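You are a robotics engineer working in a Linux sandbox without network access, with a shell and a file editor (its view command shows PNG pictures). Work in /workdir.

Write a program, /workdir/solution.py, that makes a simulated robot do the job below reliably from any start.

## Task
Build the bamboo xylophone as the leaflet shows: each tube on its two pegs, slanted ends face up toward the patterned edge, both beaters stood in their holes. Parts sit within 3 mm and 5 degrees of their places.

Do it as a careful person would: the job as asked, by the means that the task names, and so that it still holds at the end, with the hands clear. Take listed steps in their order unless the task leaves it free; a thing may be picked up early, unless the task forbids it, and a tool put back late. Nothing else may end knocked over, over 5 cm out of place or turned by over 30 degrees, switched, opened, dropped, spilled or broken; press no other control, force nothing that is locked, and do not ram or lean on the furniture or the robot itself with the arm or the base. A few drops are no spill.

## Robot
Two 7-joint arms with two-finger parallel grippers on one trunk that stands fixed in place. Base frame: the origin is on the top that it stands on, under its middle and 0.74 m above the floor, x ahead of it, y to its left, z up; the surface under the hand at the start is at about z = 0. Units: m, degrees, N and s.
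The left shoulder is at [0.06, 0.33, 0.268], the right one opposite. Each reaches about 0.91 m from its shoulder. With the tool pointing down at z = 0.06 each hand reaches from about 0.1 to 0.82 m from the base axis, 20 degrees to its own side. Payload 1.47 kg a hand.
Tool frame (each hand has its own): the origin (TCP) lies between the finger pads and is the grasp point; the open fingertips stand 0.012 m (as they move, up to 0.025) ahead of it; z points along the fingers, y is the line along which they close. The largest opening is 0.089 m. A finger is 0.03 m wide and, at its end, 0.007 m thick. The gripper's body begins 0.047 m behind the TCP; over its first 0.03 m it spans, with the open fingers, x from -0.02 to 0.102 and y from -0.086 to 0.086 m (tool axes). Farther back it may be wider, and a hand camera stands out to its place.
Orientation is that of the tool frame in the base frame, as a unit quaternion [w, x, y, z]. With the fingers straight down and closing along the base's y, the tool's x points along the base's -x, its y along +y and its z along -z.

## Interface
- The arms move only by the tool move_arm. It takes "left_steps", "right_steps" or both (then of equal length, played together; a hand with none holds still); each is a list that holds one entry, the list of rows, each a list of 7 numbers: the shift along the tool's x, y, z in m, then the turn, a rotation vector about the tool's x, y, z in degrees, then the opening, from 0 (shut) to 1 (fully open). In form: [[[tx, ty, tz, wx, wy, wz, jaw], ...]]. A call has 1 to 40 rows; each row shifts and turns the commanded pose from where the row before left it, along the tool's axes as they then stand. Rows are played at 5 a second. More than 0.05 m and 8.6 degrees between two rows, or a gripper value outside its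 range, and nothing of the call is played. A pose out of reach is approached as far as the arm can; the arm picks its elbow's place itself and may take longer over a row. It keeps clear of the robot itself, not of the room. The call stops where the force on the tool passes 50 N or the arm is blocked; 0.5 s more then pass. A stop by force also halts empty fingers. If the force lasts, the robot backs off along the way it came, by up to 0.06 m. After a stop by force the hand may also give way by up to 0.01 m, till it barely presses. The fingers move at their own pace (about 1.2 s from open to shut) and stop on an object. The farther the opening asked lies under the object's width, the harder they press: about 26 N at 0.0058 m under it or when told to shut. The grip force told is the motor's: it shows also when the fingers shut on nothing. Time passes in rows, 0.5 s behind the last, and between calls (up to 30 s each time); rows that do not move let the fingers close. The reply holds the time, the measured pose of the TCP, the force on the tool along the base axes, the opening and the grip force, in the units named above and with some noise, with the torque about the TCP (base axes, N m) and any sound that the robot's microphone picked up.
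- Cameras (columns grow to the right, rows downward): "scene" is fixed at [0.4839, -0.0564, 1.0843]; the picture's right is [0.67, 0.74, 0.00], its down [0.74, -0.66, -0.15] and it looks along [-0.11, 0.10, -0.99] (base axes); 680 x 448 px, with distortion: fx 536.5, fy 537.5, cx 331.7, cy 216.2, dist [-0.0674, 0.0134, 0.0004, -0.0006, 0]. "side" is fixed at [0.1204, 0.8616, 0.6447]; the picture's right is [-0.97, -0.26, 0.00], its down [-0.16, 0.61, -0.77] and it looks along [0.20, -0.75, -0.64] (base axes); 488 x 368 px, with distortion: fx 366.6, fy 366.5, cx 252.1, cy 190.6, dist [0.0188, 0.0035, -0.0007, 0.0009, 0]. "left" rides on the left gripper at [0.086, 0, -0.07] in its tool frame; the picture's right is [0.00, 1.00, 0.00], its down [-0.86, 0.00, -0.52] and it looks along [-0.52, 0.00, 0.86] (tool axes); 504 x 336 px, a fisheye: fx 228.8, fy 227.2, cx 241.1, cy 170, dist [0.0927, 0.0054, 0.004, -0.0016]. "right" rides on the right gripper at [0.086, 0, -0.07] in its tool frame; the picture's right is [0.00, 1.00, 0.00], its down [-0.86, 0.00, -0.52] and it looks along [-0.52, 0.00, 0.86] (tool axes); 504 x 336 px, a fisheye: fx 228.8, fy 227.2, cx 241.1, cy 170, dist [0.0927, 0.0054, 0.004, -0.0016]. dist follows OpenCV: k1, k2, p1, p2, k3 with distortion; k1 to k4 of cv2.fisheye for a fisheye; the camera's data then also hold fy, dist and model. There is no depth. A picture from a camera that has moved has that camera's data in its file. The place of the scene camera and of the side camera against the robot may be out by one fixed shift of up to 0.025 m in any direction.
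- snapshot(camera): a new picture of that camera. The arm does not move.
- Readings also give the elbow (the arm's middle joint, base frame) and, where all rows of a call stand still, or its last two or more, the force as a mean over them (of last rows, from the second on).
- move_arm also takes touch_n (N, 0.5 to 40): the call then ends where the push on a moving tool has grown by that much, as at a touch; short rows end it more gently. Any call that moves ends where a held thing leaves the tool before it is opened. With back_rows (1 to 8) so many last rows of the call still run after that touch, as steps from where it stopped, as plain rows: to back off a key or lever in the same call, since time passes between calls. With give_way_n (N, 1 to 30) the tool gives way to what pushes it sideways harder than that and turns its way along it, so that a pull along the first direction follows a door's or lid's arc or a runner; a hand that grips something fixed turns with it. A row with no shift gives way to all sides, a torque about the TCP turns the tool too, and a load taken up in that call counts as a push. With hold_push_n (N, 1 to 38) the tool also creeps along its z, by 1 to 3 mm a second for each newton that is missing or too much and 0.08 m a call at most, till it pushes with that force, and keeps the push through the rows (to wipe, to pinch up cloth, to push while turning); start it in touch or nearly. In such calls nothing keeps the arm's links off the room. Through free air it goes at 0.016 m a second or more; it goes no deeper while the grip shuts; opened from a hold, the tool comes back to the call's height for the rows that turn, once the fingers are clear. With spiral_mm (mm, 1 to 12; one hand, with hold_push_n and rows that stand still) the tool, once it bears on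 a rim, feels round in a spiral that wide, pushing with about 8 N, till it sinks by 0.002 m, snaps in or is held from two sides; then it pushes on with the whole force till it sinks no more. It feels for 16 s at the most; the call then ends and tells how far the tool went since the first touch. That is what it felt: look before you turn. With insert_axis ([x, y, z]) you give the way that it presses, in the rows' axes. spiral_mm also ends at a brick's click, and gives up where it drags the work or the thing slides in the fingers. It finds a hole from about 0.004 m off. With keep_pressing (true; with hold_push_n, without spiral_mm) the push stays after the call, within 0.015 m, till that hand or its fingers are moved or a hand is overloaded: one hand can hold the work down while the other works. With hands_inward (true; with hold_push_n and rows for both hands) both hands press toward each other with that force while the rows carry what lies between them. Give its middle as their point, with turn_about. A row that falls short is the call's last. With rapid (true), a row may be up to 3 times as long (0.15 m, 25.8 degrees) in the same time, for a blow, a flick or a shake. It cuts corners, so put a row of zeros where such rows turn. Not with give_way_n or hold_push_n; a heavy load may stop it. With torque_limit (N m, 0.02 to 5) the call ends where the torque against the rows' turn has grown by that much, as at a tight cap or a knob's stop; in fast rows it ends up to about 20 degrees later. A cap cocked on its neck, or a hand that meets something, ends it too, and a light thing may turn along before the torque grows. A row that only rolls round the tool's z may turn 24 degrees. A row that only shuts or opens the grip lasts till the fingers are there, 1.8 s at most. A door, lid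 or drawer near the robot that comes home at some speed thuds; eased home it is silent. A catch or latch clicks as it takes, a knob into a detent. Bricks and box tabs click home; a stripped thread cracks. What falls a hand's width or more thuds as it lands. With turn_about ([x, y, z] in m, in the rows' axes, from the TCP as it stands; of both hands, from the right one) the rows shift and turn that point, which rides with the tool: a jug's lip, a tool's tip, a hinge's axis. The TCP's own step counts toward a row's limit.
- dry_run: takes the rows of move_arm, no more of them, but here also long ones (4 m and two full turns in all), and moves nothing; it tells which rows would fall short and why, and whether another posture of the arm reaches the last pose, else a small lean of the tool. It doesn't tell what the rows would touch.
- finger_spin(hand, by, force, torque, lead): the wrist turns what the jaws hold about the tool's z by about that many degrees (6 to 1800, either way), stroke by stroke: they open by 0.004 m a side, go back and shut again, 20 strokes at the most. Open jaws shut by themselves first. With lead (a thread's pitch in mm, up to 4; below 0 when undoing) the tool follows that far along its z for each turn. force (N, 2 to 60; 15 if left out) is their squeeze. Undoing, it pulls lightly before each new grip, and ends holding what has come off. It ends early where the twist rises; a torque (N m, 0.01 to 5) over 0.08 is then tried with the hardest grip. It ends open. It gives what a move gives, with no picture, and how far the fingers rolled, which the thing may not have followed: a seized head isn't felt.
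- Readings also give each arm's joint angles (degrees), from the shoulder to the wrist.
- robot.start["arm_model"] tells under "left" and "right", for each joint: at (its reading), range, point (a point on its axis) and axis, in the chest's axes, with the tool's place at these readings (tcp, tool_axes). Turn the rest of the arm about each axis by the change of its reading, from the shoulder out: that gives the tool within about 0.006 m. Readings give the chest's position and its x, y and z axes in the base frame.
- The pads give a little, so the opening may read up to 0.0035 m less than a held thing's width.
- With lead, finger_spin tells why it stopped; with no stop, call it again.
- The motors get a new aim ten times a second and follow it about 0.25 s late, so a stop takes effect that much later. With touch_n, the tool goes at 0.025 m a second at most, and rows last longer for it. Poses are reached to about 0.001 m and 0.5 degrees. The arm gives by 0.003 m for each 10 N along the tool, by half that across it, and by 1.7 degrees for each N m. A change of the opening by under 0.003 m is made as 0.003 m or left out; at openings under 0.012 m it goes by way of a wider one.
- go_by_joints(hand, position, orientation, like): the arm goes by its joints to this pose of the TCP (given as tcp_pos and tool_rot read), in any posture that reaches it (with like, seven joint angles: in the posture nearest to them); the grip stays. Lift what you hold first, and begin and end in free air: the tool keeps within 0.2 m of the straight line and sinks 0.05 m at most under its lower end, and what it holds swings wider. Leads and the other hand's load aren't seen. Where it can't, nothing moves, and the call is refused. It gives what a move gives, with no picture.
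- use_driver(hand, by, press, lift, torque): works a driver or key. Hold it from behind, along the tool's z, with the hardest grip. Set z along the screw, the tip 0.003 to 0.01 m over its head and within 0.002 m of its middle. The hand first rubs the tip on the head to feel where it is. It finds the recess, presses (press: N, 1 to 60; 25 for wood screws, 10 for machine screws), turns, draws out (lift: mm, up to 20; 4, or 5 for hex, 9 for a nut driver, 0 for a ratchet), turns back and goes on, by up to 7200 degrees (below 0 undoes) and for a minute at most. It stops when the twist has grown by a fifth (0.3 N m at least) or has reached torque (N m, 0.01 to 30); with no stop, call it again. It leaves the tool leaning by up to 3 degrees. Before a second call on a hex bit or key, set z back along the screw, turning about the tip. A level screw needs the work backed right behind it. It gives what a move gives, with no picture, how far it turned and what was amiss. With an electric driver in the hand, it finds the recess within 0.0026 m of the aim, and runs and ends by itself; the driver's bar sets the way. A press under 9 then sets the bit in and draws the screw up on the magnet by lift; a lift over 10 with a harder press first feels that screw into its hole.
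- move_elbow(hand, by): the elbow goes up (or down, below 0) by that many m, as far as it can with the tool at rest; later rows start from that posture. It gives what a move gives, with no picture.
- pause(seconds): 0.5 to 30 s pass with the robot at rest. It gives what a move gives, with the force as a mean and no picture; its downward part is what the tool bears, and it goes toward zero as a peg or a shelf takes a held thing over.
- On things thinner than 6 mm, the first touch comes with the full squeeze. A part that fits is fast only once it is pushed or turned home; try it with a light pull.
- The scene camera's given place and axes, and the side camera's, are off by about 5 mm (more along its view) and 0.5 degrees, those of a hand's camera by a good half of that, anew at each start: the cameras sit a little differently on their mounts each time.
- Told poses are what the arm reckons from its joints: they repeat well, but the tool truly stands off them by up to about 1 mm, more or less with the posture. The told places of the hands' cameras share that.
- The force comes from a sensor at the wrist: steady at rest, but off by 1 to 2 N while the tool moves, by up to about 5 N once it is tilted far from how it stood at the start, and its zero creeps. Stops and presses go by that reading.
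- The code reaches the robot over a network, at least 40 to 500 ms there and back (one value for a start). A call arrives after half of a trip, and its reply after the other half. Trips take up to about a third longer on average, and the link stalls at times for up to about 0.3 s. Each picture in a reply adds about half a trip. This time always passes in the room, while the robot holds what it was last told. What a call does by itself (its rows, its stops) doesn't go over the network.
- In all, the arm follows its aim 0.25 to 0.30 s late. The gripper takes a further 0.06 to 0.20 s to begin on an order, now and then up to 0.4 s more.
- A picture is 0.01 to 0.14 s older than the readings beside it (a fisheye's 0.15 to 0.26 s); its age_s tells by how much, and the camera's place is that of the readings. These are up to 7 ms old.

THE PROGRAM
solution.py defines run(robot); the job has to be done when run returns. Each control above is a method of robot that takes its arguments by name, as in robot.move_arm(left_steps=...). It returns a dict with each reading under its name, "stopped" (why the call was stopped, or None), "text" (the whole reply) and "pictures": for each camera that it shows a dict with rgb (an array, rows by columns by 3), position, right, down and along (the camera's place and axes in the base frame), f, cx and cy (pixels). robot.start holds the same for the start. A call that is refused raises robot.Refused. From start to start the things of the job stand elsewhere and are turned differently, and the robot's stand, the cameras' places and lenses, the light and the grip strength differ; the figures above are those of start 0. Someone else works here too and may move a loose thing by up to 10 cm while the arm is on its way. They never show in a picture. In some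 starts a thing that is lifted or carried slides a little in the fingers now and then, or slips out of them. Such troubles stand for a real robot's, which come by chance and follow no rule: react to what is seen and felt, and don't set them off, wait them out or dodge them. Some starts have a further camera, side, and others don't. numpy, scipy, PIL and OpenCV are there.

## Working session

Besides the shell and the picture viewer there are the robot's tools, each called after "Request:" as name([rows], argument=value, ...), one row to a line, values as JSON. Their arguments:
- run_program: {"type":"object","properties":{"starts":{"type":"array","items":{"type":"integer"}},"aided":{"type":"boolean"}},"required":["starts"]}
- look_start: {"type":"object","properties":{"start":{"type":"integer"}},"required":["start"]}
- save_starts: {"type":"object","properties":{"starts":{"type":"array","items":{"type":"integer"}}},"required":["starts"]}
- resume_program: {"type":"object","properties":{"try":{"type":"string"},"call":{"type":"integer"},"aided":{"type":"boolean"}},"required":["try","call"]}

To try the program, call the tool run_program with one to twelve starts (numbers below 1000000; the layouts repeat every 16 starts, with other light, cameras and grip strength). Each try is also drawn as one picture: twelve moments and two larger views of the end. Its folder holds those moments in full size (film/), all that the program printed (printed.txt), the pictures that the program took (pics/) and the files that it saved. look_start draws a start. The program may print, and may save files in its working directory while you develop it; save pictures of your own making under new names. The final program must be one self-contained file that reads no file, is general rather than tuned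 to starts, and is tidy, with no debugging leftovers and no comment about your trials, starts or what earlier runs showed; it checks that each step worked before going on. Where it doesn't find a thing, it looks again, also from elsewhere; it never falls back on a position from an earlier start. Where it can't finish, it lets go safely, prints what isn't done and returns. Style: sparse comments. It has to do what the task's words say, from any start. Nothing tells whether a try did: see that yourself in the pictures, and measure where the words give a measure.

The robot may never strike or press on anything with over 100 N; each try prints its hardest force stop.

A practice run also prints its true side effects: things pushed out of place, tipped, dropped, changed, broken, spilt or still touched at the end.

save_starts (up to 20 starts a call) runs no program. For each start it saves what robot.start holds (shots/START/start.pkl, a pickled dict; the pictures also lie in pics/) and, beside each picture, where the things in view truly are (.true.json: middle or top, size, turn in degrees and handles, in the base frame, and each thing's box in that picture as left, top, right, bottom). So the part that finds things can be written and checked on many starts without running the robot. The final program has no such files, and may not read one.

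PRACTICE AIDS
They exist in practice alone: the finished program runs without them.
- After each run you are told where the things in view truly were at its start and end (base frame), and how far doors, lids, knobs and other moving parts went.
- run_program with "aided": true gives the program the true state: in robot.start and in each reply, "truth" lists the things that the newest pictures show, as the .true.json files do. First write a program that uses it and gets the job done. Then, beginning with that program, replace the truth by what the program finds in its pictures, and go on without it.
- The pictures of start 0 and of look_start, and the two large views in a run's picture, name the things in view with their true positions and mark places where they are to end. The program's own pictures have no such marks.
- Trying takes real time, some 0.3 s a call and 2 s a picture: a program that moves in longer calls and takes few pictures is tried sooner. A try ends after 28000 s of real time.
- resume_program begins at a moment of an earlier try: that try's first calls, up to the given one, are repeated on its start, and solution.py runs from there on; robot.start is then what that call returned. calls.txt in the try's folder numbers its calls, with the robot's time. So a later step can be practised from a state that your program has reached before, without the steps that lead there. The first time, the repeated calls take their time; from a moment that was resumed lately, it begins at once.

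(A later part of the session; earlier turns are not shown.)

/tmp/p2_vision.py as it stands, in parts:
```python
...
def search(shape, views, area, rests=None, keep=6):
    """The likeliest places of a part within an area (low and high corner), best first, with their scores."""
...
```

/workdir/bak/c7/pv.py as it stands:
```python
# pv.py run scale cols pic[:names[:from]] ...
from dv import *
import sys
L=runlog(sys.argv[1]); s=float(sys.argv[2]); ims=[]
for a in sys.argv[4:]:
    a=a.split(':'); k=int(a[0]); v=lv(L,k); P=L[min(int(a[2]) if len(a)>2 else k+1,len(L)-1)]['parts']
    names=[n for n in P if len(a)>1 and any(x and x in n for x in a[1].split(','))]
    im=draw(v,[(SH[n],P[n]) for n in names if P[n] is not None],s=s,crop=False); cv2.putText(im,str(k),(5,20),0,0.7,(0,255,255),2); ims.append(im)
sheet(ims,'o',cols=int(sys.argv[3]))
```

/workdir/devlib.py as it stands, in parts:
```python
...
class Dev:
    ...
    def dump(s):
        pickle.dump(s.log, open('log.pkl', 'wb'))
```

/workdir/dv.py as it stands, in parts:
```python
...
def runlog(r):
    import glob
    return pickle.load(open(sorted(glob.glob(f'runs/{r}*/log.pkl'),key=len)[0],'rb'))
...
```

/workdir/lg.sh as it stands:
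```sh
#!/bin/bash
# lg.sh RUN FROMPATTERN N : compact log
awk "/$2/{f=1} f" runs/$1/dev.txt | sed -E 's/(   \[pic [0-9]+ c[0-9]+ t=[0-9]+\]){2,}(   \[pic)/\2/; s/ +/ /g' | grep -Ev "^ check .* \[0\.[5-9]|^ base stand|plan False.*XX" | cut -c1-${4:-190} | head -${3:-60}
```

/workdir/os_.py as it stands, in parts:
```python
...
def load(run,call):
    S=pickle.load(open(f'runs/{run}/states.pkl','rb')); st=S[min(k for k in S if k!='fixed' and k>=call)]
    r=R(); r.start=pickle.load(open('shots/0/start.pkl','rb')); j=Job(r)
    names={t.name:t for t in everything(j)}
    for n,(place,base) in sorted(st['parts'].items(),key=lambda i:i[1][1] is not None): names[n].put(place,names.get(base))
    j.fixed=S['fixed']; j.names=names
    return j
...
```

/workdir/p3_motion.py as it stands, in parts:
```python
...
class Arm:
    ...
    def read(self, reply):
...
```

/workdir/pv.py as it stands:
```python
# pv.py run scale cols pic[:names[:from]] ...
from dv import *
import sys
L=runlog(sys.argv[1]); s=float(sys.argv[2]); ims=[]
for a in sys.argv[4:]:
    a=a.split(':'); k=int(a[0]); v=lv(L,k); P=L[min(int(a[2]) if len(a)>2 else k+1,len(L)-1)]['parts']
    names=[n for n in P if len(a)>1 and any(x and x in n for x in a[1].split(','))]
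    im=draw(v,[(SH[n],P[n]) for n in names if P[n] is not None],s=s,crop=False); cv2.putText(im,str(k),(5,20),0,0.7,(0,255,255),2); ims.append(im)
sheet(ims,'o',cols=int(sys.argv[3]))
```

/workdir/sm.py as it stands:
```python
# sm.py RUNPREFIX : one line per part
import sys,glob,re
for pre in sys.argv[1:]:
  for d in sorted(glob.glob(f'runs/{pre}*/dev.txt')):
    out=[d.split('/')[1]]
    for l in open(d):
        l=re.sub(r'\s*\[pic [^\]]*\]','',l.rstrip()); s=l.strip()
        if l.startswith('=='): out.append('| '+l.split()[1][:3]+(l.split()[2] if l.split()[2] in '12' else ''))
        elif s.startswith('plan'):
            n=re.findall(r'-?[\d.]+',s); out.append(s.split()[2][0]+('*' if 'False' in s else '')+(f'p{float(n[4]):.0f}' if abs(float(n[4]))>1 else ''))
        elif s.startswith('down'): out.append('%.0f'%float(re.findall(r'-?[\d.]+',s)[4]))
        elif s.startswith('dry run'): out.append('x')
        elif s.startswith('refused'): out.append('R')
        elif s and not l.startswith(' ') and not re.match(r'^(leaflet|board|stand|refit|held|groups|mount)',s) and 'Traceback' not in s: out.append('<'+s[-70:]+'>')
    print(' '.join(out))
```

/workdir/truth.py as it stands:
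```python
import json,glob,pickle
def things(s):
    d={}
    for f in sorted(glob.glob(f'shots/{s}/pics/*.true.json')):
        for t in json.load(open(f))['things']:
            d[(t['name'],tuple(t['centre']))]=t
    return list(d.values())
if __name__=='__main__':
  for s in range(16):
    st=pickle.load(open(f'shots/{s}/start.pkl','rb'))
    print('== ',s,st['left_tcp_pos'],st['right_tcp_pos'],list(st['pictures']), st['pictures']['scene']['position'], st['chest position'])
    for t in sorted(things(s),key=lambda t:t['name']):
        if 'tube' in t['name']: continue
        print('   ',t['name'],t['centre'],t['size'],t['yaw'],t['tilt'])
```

Request:
run_program(starts=[7,8,9,10,11,12], aided=true)

```text
start 7: the program ran to its end; ended at 1470 s after 814 calls; force stops 0; side effects: none; picture: runs/032_start7/film.png
truly, at the start (base frame, m): xylophone board middle [0.405, 0.033, 0.009], turned 174.0 degrees; trestle middle [0.33, -0.287, 0.07], turned -101.0 degrees; beater middle [0.354, -0.165, 0.063], turned -101.0 degrees; trestle middle [0.377, -0.296, 0.07], turned -101.0 degrees; beater middle [0.401, -0.174, 0.063], turned -101.0 degrees; pink banded bamboo tube middle [0.16, 0.2, 0.009], turned -63.0 degrees; purple banded bamboo tube middle [0.205, -0.241, 0.009], turned 180.0 degrees; blue banded bamboo tube middle [0.327, 0.195, 0.009], turned 75.0 degrees; teal banded bamboo tube middle [0.259, 0.438, 0.009], turned -97.0 degrees; green banded bamboo tube middle [0.186, -0.019, 0.009], turned 32.0 degrees; yellow banded bamboo tube middle [0.346, 0.261, 0.009], turned -89.0 degrees; orange banded bamboo tube middle [0.165, 0.532, 0.009], turned 100.0 degrees; red banded bamboo tube middle [0.318, 0.37, 0.009], turned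 -79.0 degrees; lantern leaflet middle [0.551, -0.33, 0.133], turned 90.0 degrees; trestle stand middle [0.356, -0.278, 0.009], turned -101.0 degrees; xylophone leaflet middle [0.558, 0.381, 0.133], turned -93.0 degrees
truly, at the end (base frame, m): xylophone board middle [0.406, 0.032, 0.009], turned 174.0 degrees; trestle middle [0.4, -0.007, 0.07], turned -179.0 degrees; beater middle [0.354, -0.165, 0.063], turned -101.0 degrees; trestle middle [0.408, 0.072, 0.07], turned 167.0 degrees; beater middle [0.421, 0.021, 0.024], turned -82.0 degrees; pink banded bamboo tube middle [0.16, 0.2, 0.009], turned -63.0 degrees; purple banded bamboo tube middle [0.205, -0.241, 0.009], turned 180.0 degrees; blue banded bamboo tube middle [0.327, 0.195, 0.009], turned 75.0 degrees; teal banded bamboo tube middle [0.259, 0.438, 0.009], turned -97.0 degrees; green banded bamboo tube middle [0.186, -0.019, 0.009], turned 32.0 degrees; yellow banded bamboo tube middle [0.346, 0.261, 0.009], turned -89.0 degrees; orange banded bamboo tube middle [0.165, 0.532, 0.009], turned 100.0 degrees; red banded bamboo tube middle [0.318, 0.37, 0.009], turned -79.0 degrees
{np.str_('trestle 1'): 0.6583900684861327, np.str_('beater 1'): 0.8184637613856528}
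the beater 1 cannot be taken to its seat from where it lies; looking again
the beater 1 cannot be taken to its seat from where it lies; looking again
the beater 1 cannot be taken to its seat from where it lies; looking again
the beater 1 cannot be taken to its seat from where it lies; looking again
the beater 1 cannot be taken to its seat from where it lies; looking again
the beater 1 cannot be taken to its seat from where it lies; looking again
the beater 1 cannot be taken to its seat from where it lies; looking again
Not in place: beater 1, beater 2.
cpu 198 pics 202

start 8: the program ran to its end; ended at 1413 s after 687 calls; force stops 0; side effects: none; picture: runs/032_start8/film.png
truly, at the start (base frame, m): xylophone board middle [0.42, 0.11, 0.009], turned 91.0 degrees; trestle middle [0.365, -0.261, 0.07], turned -88.0 degrees; beater middle [0.363, -0.137, 0.063], turned -88.0 degrees; trestle middle [0.413, -0.26, 0.07], turned -88.0 degrees; beater middle [0.411, -0.135, 0.063], turned -88.0 degrees; pink banded bamboo tube middle [0.197, 0.474, 0.009], turned 74.0 degrees; purple banded bamboo tube middle [0.219, -0.046, 0.009], turned -3.0 degrees; blue banded bamboo tube middle [0.295, 0.311, 0.009], turned -110.0 degrees; teal banded bamboo tube middle [0.312, 0.533, 0.009], turned -93.0 degrees; green banded bamboo tube middle [0.192, -0.194, 0.009], turned -68.0 degrees; yellow banded bamboo tube middle [0.147, 0.174, 0.009], turned 33.0 degrees; orange banded bamboo tube middle [0.346, 0.608, 0.009], turned 75.0 degrees; red banded bamboo tube middle [0.319, 0.385, 0.009], turned -99.0 degrees; lantern leaflet middle [0.551, -0.28, 0.133], turned 90.0 degrees; trestle stand middle [0.389, -0.247, 0.009], turned -88.0 degrees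; lantern roof middle [0.75, -0.08, 0.031], turned 90.0 degrees
truly, at the end (base frame, m): xylophone board middle [0.42, 0.11, 0.009], turned 91.0 degrees; trestle middle [0.365, -0.261, 0.07], turned -89.0 degrees; beater middle [0.363, -0.137, 0.063], turned -88.0 degrees; trestle middle [0.454, -0.234, 0.017], turned -101.0 degrees; beater middle [0.407, -0.136, 0.063], turned -81.0 degrees; pink banded bamboo tube middle [0.197, 0.474, 0.009], turned 74.0 degrees; purple banded bamboo tube middle [0.219, -0.046, 0.009], turned -3.0 degrees; blue banded bamboo tube middle [0.295, 0.311, 0.009], turned -110.0 degrees; teal banded bamboo tube middle [0.312, 0.533, 0.009], turned -93.0 degrees; green banded bamboo tube middle [0.192, -0.194, 0.009], turned -68.0 degrees; yellow banded bamboo tube middle [0.147, 0.174, 0.009], turned 33.0 degrees; orange banded bamboo tube middle [0.346, 0.608, 0.009], turned 75.0 degrees; red banded bamboo tube middle [0.319, 0.385, 0.009], turned -99.0 degrees
{np.str_('trestle 1'): 0.2166876670689042, np.str_('beater 1'): 0.2987038162754777}
the trestle 1 was not found; looking again
the trestle 1 was not found; looking again
the trestle 1 cannot be taken to its seat from where it lies; looking again
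the trestle 1 cannot be taken to its seat from where it lies; looking again
the trestle 1 cannot be taken to its seat from where it lies; looking again
the trestle 1 cannot be taken to its seat from where it lies; looking again
the trestle 1 was not found; looking again
Not in place: trestle 1, trestle 2, beater 1, beater 2.
cpu 432 pics 176

start 9: the program ran to its end; ended at 1472 s after 673 calls; force stops 0; side effects: none; picture: runs/032_start9/film.png
truly, at the start (base frame, m): xylophone board middle [0.452, -0.009, 0.009], turned 0.0 degrees; trestle middle [0.342, -0.331, 0.07], turned -94.0 degrees; beater middle [0.353, -0.207, 0.063], turned -94.0 degrees; trestle middle [0.39, -0.335, 0.07], turned -94.0 degrees; beater middle [0.401, -0.211, 0.063], turned -94.0 degrees; pink banded bamboo tube middle [0.312, 0.53, 0.009], turned -77.0 degrees; purple banded bamboo tube middle [0.216, -0.314, 0.009], turned -98.0 degrees; blue banded bamboo tube middle [0.244, 0.11, 0.009], turned -90.0 degrees; teal banded bamboo tube middle [0.252, 0.411, 0.009], turned -170.0 degrees; green banded bamboo tube middle [0.159, -0.155, 0.009], turned 0.0 degrees; yellow banded bamboo tube middle [0.209, -0.009, 0.009], turned 174.0 degrees; orange banded bamboo tube middle [0.264, 0.293, 0.009], turned -84.0 degrees; red banded bamboo tube middle [0.204, 0.231, 0.009], turned -98.0 degrees; trestle stand middle [0.367, -0.32, 0.009], turned -94.0 degrees; lantern leaflet middle [0.551, -0.38, 0.133], turned 90.0 degrees; lantern base middle [0.7, 0.0, 0.011], turned 90.0 degrees
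truly, at the end (base frame, m): xylophone board middle [0.452, -0.009, 0.009], turned 0.0 degrees; trestle middle [0.339, -0.302, 0.081], turned -95.0 degrees; beater middle [0.341, -0.202, 0.063], turned -78.0 degrees; trestle middle [0.453, -0.048, 0.07], turned -7.0 degrees; beater middle [0.391, -0.2, 0.063], turned -93.0 degrees; pink banded bamboo tube middle [0.312, 0.53, 0.009], turned -77.0 degrees; purple banded bamboo tube middle [0.216, -0.314, 0.009], turned -98.0 degrees; blue banded bamboo tube middle [0.244, 0.11, 0.009], turned -90.0 degrees; teal banded bamboo tube middle [0.252, 0.411, 0.009], turned -170.0 degrees; green banded bamboo tube middle [0.159, -0.155, 0.009], turned 0.0 degrees; yellow banded bamboo tube middle [0.209, -0.009, 0.009], turned 174.0 degrees; orange banded bamboo tube middle [0.264, 0.293, 0.009], turned -84.0 degrees; red banded bamboo tube middle [0.204, 0.231, 0.009], turned -98.0 degrees
{np.str_('trestle 2'): 0.9405513273017585, np.str_('beater 1'): 0.09156943115413452}
the trestle 2 cannot be taken to its seat from where it lies; looking again
the trestle 2 cannot be taken to its seat from where it lies; looking again
the trestle 2 cannot be taken to its seat from where it lies; looking again
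the trestle 2 cannot be taken to its seat from where it lies; looking again
the trestle 2 cannot be taken to its seat from where it lies; looking again
the trestle 2 cannot be taken to its seat from where it lies; looking again
the trestle 2 cannot be taken to its seat from where it lies; looking again
Not in place: trestle 2, beater 1, beater 2.
cpu 359 pics 171

start 10: the program ran to its end; ended at 1295 s after 789 calls; force stops 0; side effects: lantern leaflet was pushed out of place; picture: runs/032_start10/film.png
truly, at the start (base frame, m): xylophone board middle [0.456, -0.213, 0.009], turned -175.0 degrees; trestle middle [0.269, -0.531, 0.07], turned -111.0 degrees; beater middle [0.315, -0.415, 0.063], turned -111.0 degrees; trestle middle [0.314, -0.548, 0.07], turned -111.0 degrees; beater middle [0.359, -0.432, 0.063], turned -111.0 degrees; pink banded bamboo tube middle [0.176, 0.056, 0.009], turned -138.0 degrees; purple banded bamboo tube middle [0.221, -0.337, 0.009], turned 95.0 degrees; blue banded bamboo tube middle [0.158, -0.122, 0.009], turned 1.0 degrees; teal banded bamboo tube middle [0.186, 0.201, 0.009], turned -139.0 degrees; green banded bamboo tube middle [0.052, -0.497, 0.009], turned -163.0 degrees; yellow banded bamboo tube middle [0.417, -0.061, 0.009], turned 86.0 degrees; orange banded bamboo tube middle [0.343, 0.073, 0.009], turned -97.0 degrees; red banded bamboo tube middle [0.348, 0.013, 0.009], turned -92.0 degrees; xylophone leaflet middle [0.559, 0.18, 0.133], turned -90.0 degrees; trestle stand middle [0.296, -0.527, 0.009], turned -111.0 degrees; grooved post middle [0.715, -0.025, 0.073], turned 90.0 degrees
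truly, at the end (base frame, m): xylophone board middle [0.456, -0.214, 0.009], turned -175.0 degrees; trestle middle [0.457, -0.253, 0.07], turned -168.0 degrees; beater middle [0.313, -0.413, 0.063], turned -111.0 degrees; trestle middle [0.451, -0.175, 0.07], turned 178.0 degrees; beater middle [0.432, -0.453, 0.006], turned 146.0 degrees; pink banded bamboo tube middle [0.176, 0.056, 0.009], turned -138.0 degrees; purple banded bamboo tube middle [0.221, -0.337, 0.009], turned 95.0 degrees; blue banded bamboo tube middle [0.158, -0.122, 0.009], turned 1.0 degrees; teal banded bamboo tube middle [0.186, 0.201, 0.009], turned -139.0 degrees; green banded bamboo tube middle [0.052, -0.497, 0.009], turned -163.0 degrees; yellow banded bamboo tube middle [0.417, -0.061, 0.009], turned 86.0 degrees; orange banded bamboo tube middle [0.343, 0.073, 0.009], turned -97.0 degrees; red banded bamboo tube middle [0.348, 0.013, 0.009], turned -92.0 degrees
{np.str_('trestle 2'): 0.5742392685970895, np.str_('beater 1'): 0.42098304760823013}
the beater 1 is not where it was; looking again
the beater 1 is not where it was; looking again
the beater 1 is not where it was; looking again
the beater 1 is not where it was; looking again
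the beater 1 is not where it was; looking again
the beater 1 is not where it was; looking again
the beater 1 is not where it was; looking again
Not in place: beater 1, beater 2.
cpu 140 pics 187

start 11: the program ran to its end; ended at 1868 s after 971 calls; force stops 0; side effects: none; picture: runs/032_start11/film.png
truly, at the start (base frame, m): xylophone board middle [0.341, 0.082, 0.009], turned -93.0 degrees; trestle middle [0.329, -0.261, 0.07], turned -89.0 degrees; beater middle [0.328, -0.137, 0.063], turned -89.0 degrees; trestle middle [0.377, -0.26, 0.07], turned -89.0 degrees; beater middle [0.376, -0.136, 0.063], turned -89.0 degrees; pink banded bamboo tube middle [0.391, 0.4, 0.009], turned -73.0 degrees; purple banded bamboo tube middle [0.212, -0.229, 0.009], turned 79.0 degrees; blue banded bamboo tube middle [0.543, 0.11, 0.009], turned -162.0 degrees; teal banded bamboo tube middle [0.35, 0.53, 0.009], turned -167.0 degrees; green banded bamboo tube middle [0.169, -0.077, 0.009], turned -21.0 degrees; yellow banded bamboo tube middle [0.169, 0.119, 0.009], turned -148.0 degrees; orange banded bamboo tube middle [0.285, 0.273, 0.009], turned 91.0 degrees; red banded bamboo tube middle [0.229, 0.329, 0.009], turned -101.0 degrees; lantern leaflet middle [0.551, -0.28, 0.133], turned 90.0 degrees; trestle stand middle [0.352, -0.247, 0.009], turned -89.0 degrees; lantern roof middle [0.75, -0.08, 0.031], turned 90.0 degrees
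truly, at the end (base frame, m): xylophone board middle [0.341, 0.082, 0.009], turned -93.0 degrees; trestle middle [0.381, 0.078, 0.07], turned -87.0 degrees; beater middle [0.328, -0.137, 0.063], turned -89.0 degrees; trestle middle [0.302, 0.083, 0.07], turned -100.0 degrees; beater middle [0.469, 0.041, 0.006], turned 9.0 degrees; pink banded bamboo tube middle [0.391, 0.4, 0.009], turned -73.0 degrees; purple banded bamboo tube middle [0.212, -0.229, 0.009], turned 79.0 degrees; blue banded bamboo tube middle [0.543, 0.11, 0.009], turned -162.0 degrees; teal banded bamboo tube middle [0.35, 0.53, 0.009], turned -167.0 degrees; green banded bamboo tube middle [0.169, -0.077, 0.009], turned -21.0 degrees; yellow banded bamboo tube middle [0.169, 0.119, 0.009], turned -148.0 degrees; orange banded bamboo tube middle [0.285, 0.273, 0.009], turned 91.0 degrees; red banded bamboo tube middle [0.229, 0.329, 0.009], turned -101.0 degrees
{np.str_('trestle 1'): 0.8592489745653211, np.str_('beater 1'): 0.20941366532728833}
the beater 1 is not where it was; looking again
the beater 1 is not where it was; looking again
the beater 1 is not where it was; looking again
the beater 1 is not where it was; looking again
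the beater 1 is not where it was; looking again
the beater 1 is not where it was; looking again
the beater 1 cannot be taken to its seat from where it lies; looking again
Not in place: beater 1, beater 2.
cpu 189 pics 226

start 12: the program ran to its end; ended at 1189 s after 695 calls; force stops 0; side effects: none; picture: runs/032_start12/film.png
truly, at the start (base frame, m): xylophone board middle [0.454, 0.092, 0.009], turned -164.0 degrees; trestle middle [0.334, -0.221, 0.07], turned -97.0 degrees; beater middle [0.35, -0.097, 0.063], turned -97.0 degrees; trestle middle [0.382, -0.227, 0.07], turned -97.0 degrees; beater middle [0.397, -0.103, 0.063], turned -97.0 degrees; pink banded bamboo tube middle [0.244, 0.331, 0.009], turned 110.0 degrees; purple banded bamboo tube middle [0.146, 0.016, 0.009], turned -52.0 degrees; blue banded bamboo tube middle [0.2, 0.183, 0.009], turned -29.0 degrees; teal banded bamboo tube middle [0.302, 0.566, 0.009], turned -128.0 degrees; green banded bamboo tube middle [0.137, -0.14, 0.009], turned -58.0 degrees; yellow banded bamboo tube middle [0.352, 0.252, 0.009], turned -95.0 degrees; orange banded bamboo tube middle [0.272, 0.472, 0.009], turned -90.0 degrees; red banded bamboo tube middle [0.289, 0.414, 0.009], turned 76.0 degrees; lantern leaflet middle [0.551, -0.28, 0.133], turned 90.0 degrees; trestle stand middle [0.359, -0.21, 0.009], turned -97.0 degrees; xylophone leaflet middle [0.56, 0.477, 0.133], turned -93.0 degrees
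truly, at the end (base frame, m): xylophone board middle [0.454, 0.092, 0.009], turned -164.0 degrees; trestle middle [0.226, -0.051, 0.017], turned 41.0 degrees; beater middle [0.35, -0.097, 0.063], turned -97.0 degrees; trestle middle [0.438, 0.114, 0.025], turned -156.0 degrees; beater middle [0.397, -0.103, 0.063], turned -97.0 degrees; pink banded bamboo tube middle [0.244, 0.331, 0.009], turned 110.0 degrees; purple banded bamboo tube middle [0.146, 0.016, 0.009], turned -52.0 degrees; blue banded bamboo tube middle [0.2, 0.183, 0.009], turned -29.0 degrees; teal banded bamboo tube middle [0.302, 0.566, 0.009], turned -128.0 degrees; green banded bamboo tube middle [0.137, -0.14, 0.009], turned -58.0 degrees; yellow banded bamboo tube middle [0.352, 0.252, 0.009], turned -95.0 degrees; orange banded bamboo tube middle [0.272, 0.472, 0.009], turned -90.0 degrees; red banded bamboo tube middle [0.289, 0.414, 0.009], turned 76.0 degrees
{np.str_('trestle 2'): 0.6973184120958682, np.str_('beater 1'): 0.3168405473392105}
the board was not found; looking again
the board was not found; looking again
the board was not found; looking again
the board was not found; looking again
the board was not found; looking again
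the board was not found; looking again
the board was not found; looking again
Not in place: trestle 2, beater 1, beater 2.
cpu 118 pics 196
```

```bash
cd /workdir; python3 sm.py 032 | cut -c1-900; ./lg.sh 032_start10 "DROP beater" 45 200
```

```text
032_start10 | tre1 r 1 | tre2 r <DROP trestle 2 at 0.57 z 0.215> <the right arm stopped: the held thing left the tool; looking again> <the trestle 2 slipped out> | tre2 r* | tre2 rp-45 10 10 11 -0 | bea1 r <DROP beater 1 at 0.42 z 0.161> <the right arm stopped: the held thing left the tool; looking again> <the beater 1 slipped out> | bea1 r* | bea1 rp-45 <the beater 1 is not where it was; looking again> | bea1 rp-45 <the beater 1 is not where it was; looking again> | bea1 rp-45 <the beater 1 is not where it was; looking again> | bea1 rp-45 <the beater 1 is not where it was; looking again> | bea1 rp-45 <the beater 1 is not where it was; looking again> | bea1 rp-45 <the beater 1 is not where it was; looking again> | bea1 rp-45 <the beater 1 is not where it was; looking again> | bea1 rp-45 <the beater 1 is not where it was; looking again> | bea1 rp-45 <the beater 1 is not where it was; look
032_start11 | tre1 r <DROP trestle 1 at 0.86 z 0.118> <the right arm stopped: the held thing left the tool; looking again> 0 | tre1 l 1 | tre2 l 1 | bea1 l <DROP beater 1 at 0.21 z 0.261> <the left arm stopped: the held thing left the tool; looking again> <the beater 1 slipped out> | bea1 l* | bea1 lp-35 <the beater 1 is not where it was; looking again> | bea1 lp-35 <the beater 1 is not where it was; looking again> | bea1 lp-35 <the beater 1 is not where it was; looking again> | bea1 lp-35 <the beater 1 is not where it was; looking again> | bea1 lp-35 <the beater 1 is not where it was; looking again> | bea1 lp-35 <the beater 1 is not where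 it was; looking again> | bea1 lp-35 <the beater 1 is not where it was; looking again> | bea1 lp-35 <the beater 1 is not where it was; looking again> | bea1 lp-35 <the beater 1 is not where it was; looking again> <beater 1 cannot be taken to its seat fr
032_start12 | tre1 r 1 | tre2 r <DROP trestle 2 at 0.70 z 0.244> <the right arm stopped: the held thing left the tool; looking again> <the trestle 2 slipped out> | tre2 l*p30 <the trestle 2 did not stay where it was put; looking again> <the board was not found; looking again> <the board was not found; looking again> <the board was not found; looking again> <the board was not found; looking again> <the board was not found; looking again> <the board was not found; looking again> <the board was not found; looking again> <the board was not found; looking again> <the board was not found; looking again> <the board was not found; looking again> <the board was not found; looking again> <the board was not found; looking again> <the board was not found; looking again> <the board was not found; looking again> <the board was not found; looking again> <the board was not found; looking again> <the boa
032_start7 | tre1 r <DROP trestle 1 at 0.66 z 0.152> <the right arm stopped: the held thing left the tool; looking again> <the trestle 1 slipped out> | tre1 rp-45 10 10 10 9 -1 | tre2 l 1 | bea1 l <DROP beater 1 at 0.82 z 0.185> <the left arm stopped: the held thing left the tool; looking again> <the beater 1 slipped out> | bea1 <beater 1 cannot be taken to its seat from where it lies; looking again> | bea1 <beater 1 cannot be taken to its seat from where it lies; looking again> | bea1 <beater 1 cannot be taken to its seat from where it lies; looking again> | bea1 <beater 1 cannot be taken to its seat from where it lies; looking again> |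 bea1 <beater 1 cannot be taken to its seat from where it lies; looking again> | bea1 <beater 1 cannot be taken to its seat from where it lies; looking again> | bea1 <beater 1 cannot be taken to its seat from where it lies; looking again> | bea1 <beater 1
032_start8 | tre1 r <DROP trestle 1 at 0.22 z 0.243> <the right arm stopped: the held thing left the tool; looking again> <the trestle 1 slipped out> | tre1 <restle 1 cannot be taken to its seat from where it lies; looking again> | tre1 <restle 1 cannot be taken to its seat from where it lies; looking again> | tre1 <restle 1 cannot be taken to its seat from where it lies; looking again> | tre1 <restle 1 cannot be taken to its seat from where it lies; looking again> | tre1 <restle 1 cannot be taken to its seat from where it lies; looking again> | tre1 <the trestle 1 was not found; looking again> | tre1 <the trestle 1 was not found; looking again> | tre1 <restle 1 cannot be taken to its seat from where it lies; looking again> | tre1 <restle 1 cannot be taken to its seat from where it lies; looking again> | tre1 <restle 1 cannot be taken to its seat from where it lies; looking again> | tre1
032_start9 | tre1 r 0 | tre2 r <DROP trestle 2 at 0.94 z 0.121> <the right arm stopped: the held thing left the tool; looking again> <ommanded pose now lies on the row's line, as far along as the tool got> | tre2 r <ow lies on the row's line, as far along as the tool got; looking again> <the trestle 2 did not stay where it was put> | tre2 <restle 2 cannot be taken to its seat from where it lies; looking again> | tre2 <restle 2 cannot be taken to its seat from where it lies; looking again> | tre2 <restle 2 cannot be taken to its seat from where it lies; looking again> | tre2 <restle 2 cannot be taken to its seat from where it lies; looking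 again> | tre2 <restle 2 cannot be taken to its seat from where it lies; looking again> | tre2 <restle 2 cannot be taken to its seat from where it lies; looking again> | tre2 <restle 2 cannot be taken to its seat from where it lies; looking again> | tre2
DROP beater 1 at 0.42 z 0.161
 off [ 85.62 111.16 -2.29 11.7 1.22 0.13] the held thing left the tool
the right arm stopped: the held thing left the tool; looking again
 [pic 61 c274 t=423]the beater 1 slipped out
 [pic 69 c302 t=466] base board [ 1.57 1.03 0.12 0.31 0.03 -0. ] [0.79 0.55 0.8 ]
 candidate beater 1 1.06 [ 447.45 -349.59 7.14 163.5 -72.71 54.91]
 [pic 73 c319 t=497] located beater 1 1.16 [ 451.31 -348.99 3.74 -50.26 -2.1 -76.91] tilt 77 [0.95 0.72 0.7 ]
== beater 1 496.9 474.6
 options 0 0
 options 0 0
 options 132 559
 plan False right [ 0. -2.73 19.41 180. 0. 172. ] 1.84 [-11.42 -3.17 8.74 99.33 15.46 80.05 134. ] [-15.07 12.17 0.88 132.12 5.75 42.77 116.36] height 0.08
 [pic 74 c327 t=514] check beater 1 [-1.27 0.04 -0.11 0.1 0.02 0. ] [0.91 0.76 0. ] [-0.95 -0.76 -0.4 ]
 [pic 75 c330 t=518] check beater 1 [ 0.09 0.04 -0.1 -0.01 -0.02 0. ] [0.93 0.78 0. ] [ 0.06 0.1 -0.08]
 at pick [-0.94 -0.28 -0.28 0.12 -0.17 -0.02] [0. 0.3 0.3]
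 gripped 0.0161 [0. 0.3 0.3] [-0.86 -0.21 -0.29 0.12 -0.17 -0.02]
 [pic 76 c337 t=527] held [ 0.13 -0.24 -0. 0.25 -2.11 0.24] [0.94 0.43 0. ] 0.0161
 [pic 77 c341 t=531] held [ 0.14 -0.21 0. 0.23 -0.83 0.22] [0.92 0.57 0. ] 0.0161
 laid [-0.08 0.93 -8.98 -0.03 0.07 0.01] [-0.1 0. 0.1]
 [pic 78 c346 t=539] check beater 1 [-3.35 2.76 -1.2 0.57 -0.24 -0. ] [0.95 0.78 0. ] [-4.33 -0.42 -1.2 ]
== beater 1 538.9 474.6
 options 6 48
 plan True right [ 7.21 0. 22.13 180. -45. 180. ] 1.19 [ 13.68 24.15 -5.71 67.49 -28.15 122.85 134. ] [-16.9 25.48 10.52 103.91 41.86 70.04 54.45] height 0.15
 [pic 79 c353 t=548] check beater 1 [ 5.21 1.15 -0.32 -0. -0.14 0. ] [0.92 0.53 0. ] [ 2.82 4.53 -0.31]
 [pic 80 c356 t=552] check beater 1 [-0.17 -0.03 -0.19 -0.08 -0.1 0. ] [0.89 0.37 0. ] [-0.09 -0.14 -0.19]
the beater 1 is not where it was; looking again
 [pic 88 c384 t=595] base board [-0.29 0.21 -0.12 -0.13 0. -0.01] [0.83 0.54 0.88]
 candidate beater 1 1.08 [ 389.17 -496.64 0.55 -45.8 -14.53 -84.6 ]
 [pic 92 c401 t=626] located beater 1 1.17 [ 388.37 -497.05 4.56 -146.52 -87.23 11.82] tilt 87 [0.95 0.81 0.64]
== beater 1 626.4 604.9
 options 6 46
 plan True right [ 7.21 0. 22.13 180. -45. 180. ] 1.2 [ 15.39 22.65 -8.83 68.88 -25.57 120.82 134. ] [-13.63 24.43 6.56 105.17 44.33 69.65 54.04] height 0.15
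 [pic 93 c409 t=644] check beater 1 [-0.12 -0.1 0.03 -0.01 0.01 -0. ] [0.92 0.65 0.67] [-0.02 -0.16 0.03]
 [pic 94 c412 t=648] check beater 1 [-0.19 -0.21 -0.27 0.15 -0.17 -0. ] [0.92 0.21 0.67] [ 0.02 -0.28 -0.27]
the beater 1 is not where it was; looking again
 [pic 100 c434 t=682] base board [-0.11 -0.23 -0. 0.04 -0.01 -0.02] [0.84 0.58 0.82]
 candidate beater 1 1.13 [ 388.76 -497.71 -0.07 -44.12 -2.08 -83.22]
 [pic 104 c451 t=710] located beater 1 1.16 [ 388.24 -497.05 4.13 -109.61 -87.1 -25.02] tilt 87 [0.95 0.76 0.71]
== beater 1 710.2 688.7
 options 6 46
 plan True right [ 7.21 0. 22.13 180. -45. 180. ] 1.23 [ 15.41 22.67 -8.8 68.88 -25.63 120.87 134. ] [-13.07 23.5 5.92 106.63 45.61 68.43 54.42] height 0.15
 [pic 105 c459 t=727] check beater 1 [ 0.07 -0.44 0.02 -0.11 0.02 -0. ] [0.92 0.65 0.67] [ 0.36 -0.26 0.03]
 [pic 106 c462 t=731] check beater 1 [-0.61 -0.3 -0.16 0.2 -0.1 -0. ] [0.92 0.21 0.67] [-0.21 -0.64 -0.18]
the beater 1 is not where it was; looking again
 [pic 114 c490 t=775] base board [-0.1 0.25 -0.08 -0.05 -0. 0.03] [0.82 0.54 0.78]
```

```bash
cd /workdir && python3 pv.py 032_start10 1.6 2 93:beater 94:beater:94; grep -n "leaflet" runs/032_start10/dev.txt runs/032_start10/printed.txt | cut -c1-200 | head; grep -n "off \|refused\|no planned" runs/032_start10/dev.txt | cut -c1-200 | head -20; cat > e45.py <<'EOF'
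from dv import *
import sys
L=runlog(sys.argv[1]); last={}
for k,p in enumerate(L):
    for t in p['truth']:
        if sys.argv[2] in t['name']:
            c=np.r_[np.array(t['centre'])*1000,t['yaw']]
            if t['name'] not in last or abs(c-last[t['name']]).max()>0.5: print(k,t['name'],c)
            last[t['name']]=c
EOF
python3 e45.py 032_start10 leaflet
```

```text
runs/032_start10/dev.txt:1:   [pic 0 c8 t=13]   [pic 1 c11 t=16]   [pic 2 c14 t=20]   [pic 3 c17 t=23]   [pic 4 c21 t=34]   [pic 5 c24 t=37]   [pic 6 c27 t=40]   [pic 7 c30 t=44]   leaflet 0.72 [557.1
runs/032_start10/dev.txt:2:   leaflet 0.6 [550.91 622.94   0.    90.31   0.     0.  ]
runs/032_start10/dev.txt:3:   leaflet 0.56 [ 548.51 -577.68    0.     89.96    0.      0.  ]
runs/032_start10/dev.txt:4:   leaflet 0.53 [ 564.66 -498.29    0.     86.84    0.      0.  ]
runs/032_start10/dev.txt:5:   leaflet 0.53 [557.   287.81   0.   -89.8    0.     0.  ]
runs/032_start10/dev.txt:6:   leaflet 0.49 [557.75  76.72   0.   -89.8    0.     0.  ]
runs/032_start10/dev.txt:7:   leaflet 0.45 [ 551.64 -496.77    0.     90.5     0.      0.  ]
runs/032_start10/dev.txt:8:   leaflet 0.4 [550.06 533.45   0.    88.09   0.     0.  ]
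runs/032_start10/dev.txt:9:   leaflet 0.39 [404.95 199.34   0.    88.95   0.     0.  ]
runs/032_start10/dev.txt:10:   leaflet 0.39 [557.27 -31.81   0.   -90.3    0.     0.  ]
36:   off [ 1.19 -0.83 -1.42  0.09 -0.05  0.38] None
57:   off [-86.28  88.47 -96.66 -20.79  -0.14  -0.36] the held thing left the tool
137:   off [-1.93 -0.06  1.43  0.21  0.42 -0.04] None
144:   off [ 85.62 111.16  -2.29  11.7    1.22   0.13] the held thing left the tool
0 xylophone leaflet [559. 180. 133. -90.]
2 lantern leaflet [ 551. -580.  133.   90.]
6 gift box leaflet [551. 620. 133.  90.]
40 lantern leaflet [ 552. -591.  133.   90.]
42 lantern leaflet [ 556. -590.  133.   89.]
77 lantern leaflet [ 555. -681.  133.   97.]
78 lantern leaflet [ 557. -689.  133.   97.]
83 lantern leaflet [ 561. -695.  133.   96.]
```

View /workdir/v/o.png

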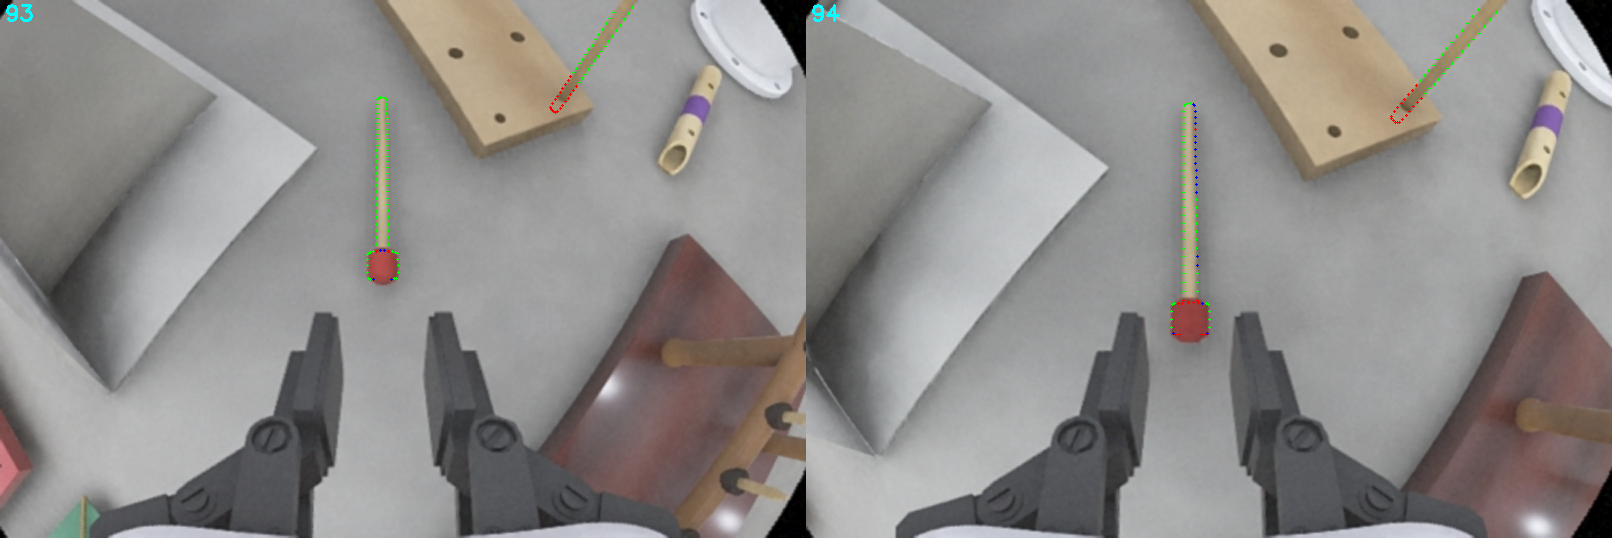

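```bash
cd /workdir && cat > e46.py <<'EOF'
import glob,re,sys
for d in sorted(glob.glob('runs/0[2-9]*/dev.txt')):
    t=open(d).read(); L=re.findall(r'leaflet ([\d.]+) \[([^\]]*)\]',t)[:12]
    if not L: continue
    out=[];kept=[]
    for s,v in L:
        v=[float(x) for x in v.split()]
        if all(((v[0]-k[0])**2+(v[1]-k[1])**2)**.5>420 for k in kept):
            kept.append(v); out.append('%s(%d,%d,%d)'%(s,v[0],v[1],v[3]))
    print(d.split('/')[1],' '.join(out))
EOF
python3 e46.py | sort -t t -k3 -n | awk '{n=$1; sub(/.*start/,"",n); print n%16, $0}' | sort -n -s -k1,1 | cut -c1-130
```

```text
0 028_start0 0.79(552,-380,90) 0.73(561,369,-94)
0 024_start16 0.82(553,-382,90) 0.66(556,373,-92) 0.37(23,-80,-90)
1 028_start1 0.81(550,-328,90) 0.75(560,420,-91) 0.31(228,91,5)
1 025_start17 0.77(563,419,-91) 0.7(546,-329,90)
2 028_start2 0.84(551,-378,90) 0.75(556,362,-87)
3 028_start3 0.77(550,-278,89) 0.72(569,467,-90) 0.39(22,-34,-90)
3 025_start19 0.76(550,-281,89) 0.62(575,469,-88) 0.46(25,228,-92)
4 028_start4 0.82(558,160,-88) 0.78(552,-582,90) 0.64(553,621,89) 0.39(26,-165,-90)
4 025_start20 0.84(556,162,-87) 0.77(548,-573,90) 0.63(551,617,89) 0.32(-5,-113,90)
5 026_start21 0.71(552,373,-91) 0.7(557,-382,90)
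6 028_start6 0.79(554,-276,90) 0.71(559,480,-90)
6 026_start22 0.74(549,-282,89) 0.63(565,477,-91)
7 031_start7 0.69(547,-326,89) 0.62(566,382,-94)
7 032_start7 0.66(547,-326,90) 0.63(565,382,-92)
7 026_start23 0.82(554,-326,90) 0.8(559,384,-92)
8 031_start8 0.65(550,-284,89) 0.63(563,473,-89) 0.36(24,-195,-89)
8 032_start8 0.64(554,-283,88) 0.37(533,153,90) 0.32(24,45,-91)
8 026_start24 0.77(549,-280,89) 0.64(561,479,-90)
9 031_start9 0.75(557,384,-89) 0.7(548,-379,89) 0.37(23,-226,-88)
9 032_start9 0.72(551,-380,89) 0.7(557,385,-89)
9 026_start25 0.79(552,-382,90) 0.72(559,388,-90) 0.36(20,39,-89)
10 031_start10 0.71(557,183,-90) 0.62(548,-579,89) 0.6(552,621,89) 0.4(23,-222,-89) 0.36(24,450,-89)
10 032_start10 0.72(557,184,-89) 0.6(550,622,90) 0.56(548,-577,89) 0.36(24,-175,-88)
10 026_start26 0.74(563,179,-90) 0.63(556,619,90) 0.46(560,-492,87)
11 032_start11 0.82(550,-278,90) 0.69(558,480,-89)
12 024_start12 0.81(553,-281,89) 0.62(559,477,-92) 0.41(20,577,-87)
12 032_start12 0.81(553,-282,89) 0.44(26,223,-91) 0.32(624,236,89)
13 024_start13 0.76(554,-274,89) 0.64(560,479,-91)
13 025_start13 0.76(555,-272,90) 0.65(559,480,-90)
15 024_start15 0.74(551,-375,90) 0.71(565,371,-91) 0.41(234,70,0)
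15 025_start15 0.74(551,-375,90) 0.74(565,373,-91) 0.36(235,72,0)
```

```bash
cd /workdir && cat > lf0.py <<'EOF'
# collects survey views and true leaflets
from dv import *
import glob,re,os
from truth import things
TR={}
for s in range(16):
    for t in things(s):
        if 'leaflet' in t['name']: TR.setdefault(s,{})[t['name']]=(*t['centre'][:2],t['yaw'])
D={}
for d in sorted(glob.glob('runs/0[1-9]*/log.pkl')):
    s=int(re.search(r'start(\d+)',d)[1]); txt=open(d.replace('log.pkl','dev.txt')).read() if os.path.exists(d.replace('log.pkl','dev.txt')) else ''
    if 'leaflet' not in txt[:600]: continue
    L=pickle.load(open(d,'rb'))
    for p in L[:8]:
        for t in p.get('truth',[]):
            if 'leaflet' in t['name']: TR.setdefault(s%16,{})[t['name']]=(*t['centre'][:2],t['yaw'])
    if 'mount' in L[0]: D[d.split('/')[1]]=(s,[{k:v for k,v in p.items() if k not in('truth','parts')} for p in L[:16]])
pickle.dump((TR,D),open('/tmp/lf.pkl','wb'))
for s in sorted(TR): print(s,{k[:4]:v for k,v in TR[s].items()})
print(len(D),list(D))
EOF
python3 lf0.py; nproc; free -g | head -2
```

```text
0 {'lant': (0.551, -0.38, 90.0), 'xylo': (0.558, 0.372, -93.0)}
1 {'lant': (0.551, -0.33, 90.0), 'xylo': (0.561, 0.422, -91.0)}
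2 {'lant': (0.551, -0.38, 90.0), 'xylo': (0.556, 0.366, -87.0)}
3 {'lant': (0.551, -0.28, 90.0), 'xylo': (0.569, 0.467, -89.0)}
4 {'xylo': (0.556, 0.161, -88.0), 'lant': (0.551, -0.58, 90.0), 'gift': (0.551, 0.62, 90.0)}
5 {'lant': (0.551, -0.38, 90.0), 'xylo': (0.553, 0.374, -92.0)}
6 {'lant': (0.551, -0.28, 90.0), 'xylo': (0.559, 0.48, -90.0)}
7 {'lant': (0.551, -0.33, 90.0), 'xylo': (0.558, 0.381, -93.0)}
8 {'lant': (0.551, -0.28, 90.0), 'xylo': (0.559, 0.48, -90.0)}
9 {'lant': (0.551, -0.38, 90.0), 'xylo': (0.559, 0.384, -90.0)}
10 {'xylo': (0.559, 0.18, -90.0), 'lant': (0.551, -0.58, 90.0), 'gift': (0.551, 0.62, 90.0)}
11 {'lant': (0.551, -0.28, 90.0), 'xylo': (0.559, 0.48, -90.0)}
12 {'lant': (0.551, -0.28, 90.0), 'xylo': (0.56, 0.477, -93.0)}
13 {'xylo': (0.559, 0.48, -90.0), 'lant': (0.551, -0.28, 90.0)}
14 {'lant': (0.551, -0.18, 90.0)}
15 {'lant': (0.551, -0.38, 90.0), 'xylo': (0.566, 0.371, -91.0)}
33 ['012_start10', '012_start11', '024_start12', '024_start13', '024_start15', '024_start16', '025_start13', '025_start15', '025_start17', '025_start19', '025_start20', '026_start21', '026_start22', '026_start23', '026_start24', '026_start25', '026_start26', '028_start0', '028_start1', '028_start2', '028_start3', '028_start4', '028_start6', '031_start10', '031_start7', '031_start8', '031_start9', '032_start10', '032_start11', '032_start12', '032_start7', '032_start8', '032_start9']
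2
               total        used        free      shared  buff/cache   available
Mem:               3           0           0           0           2           3
```

```bash
cd /workdir && python3 pv.py 032_start8 0.8 4 0 1 2 3 4 5 6 7
```

```text
(no output)
```

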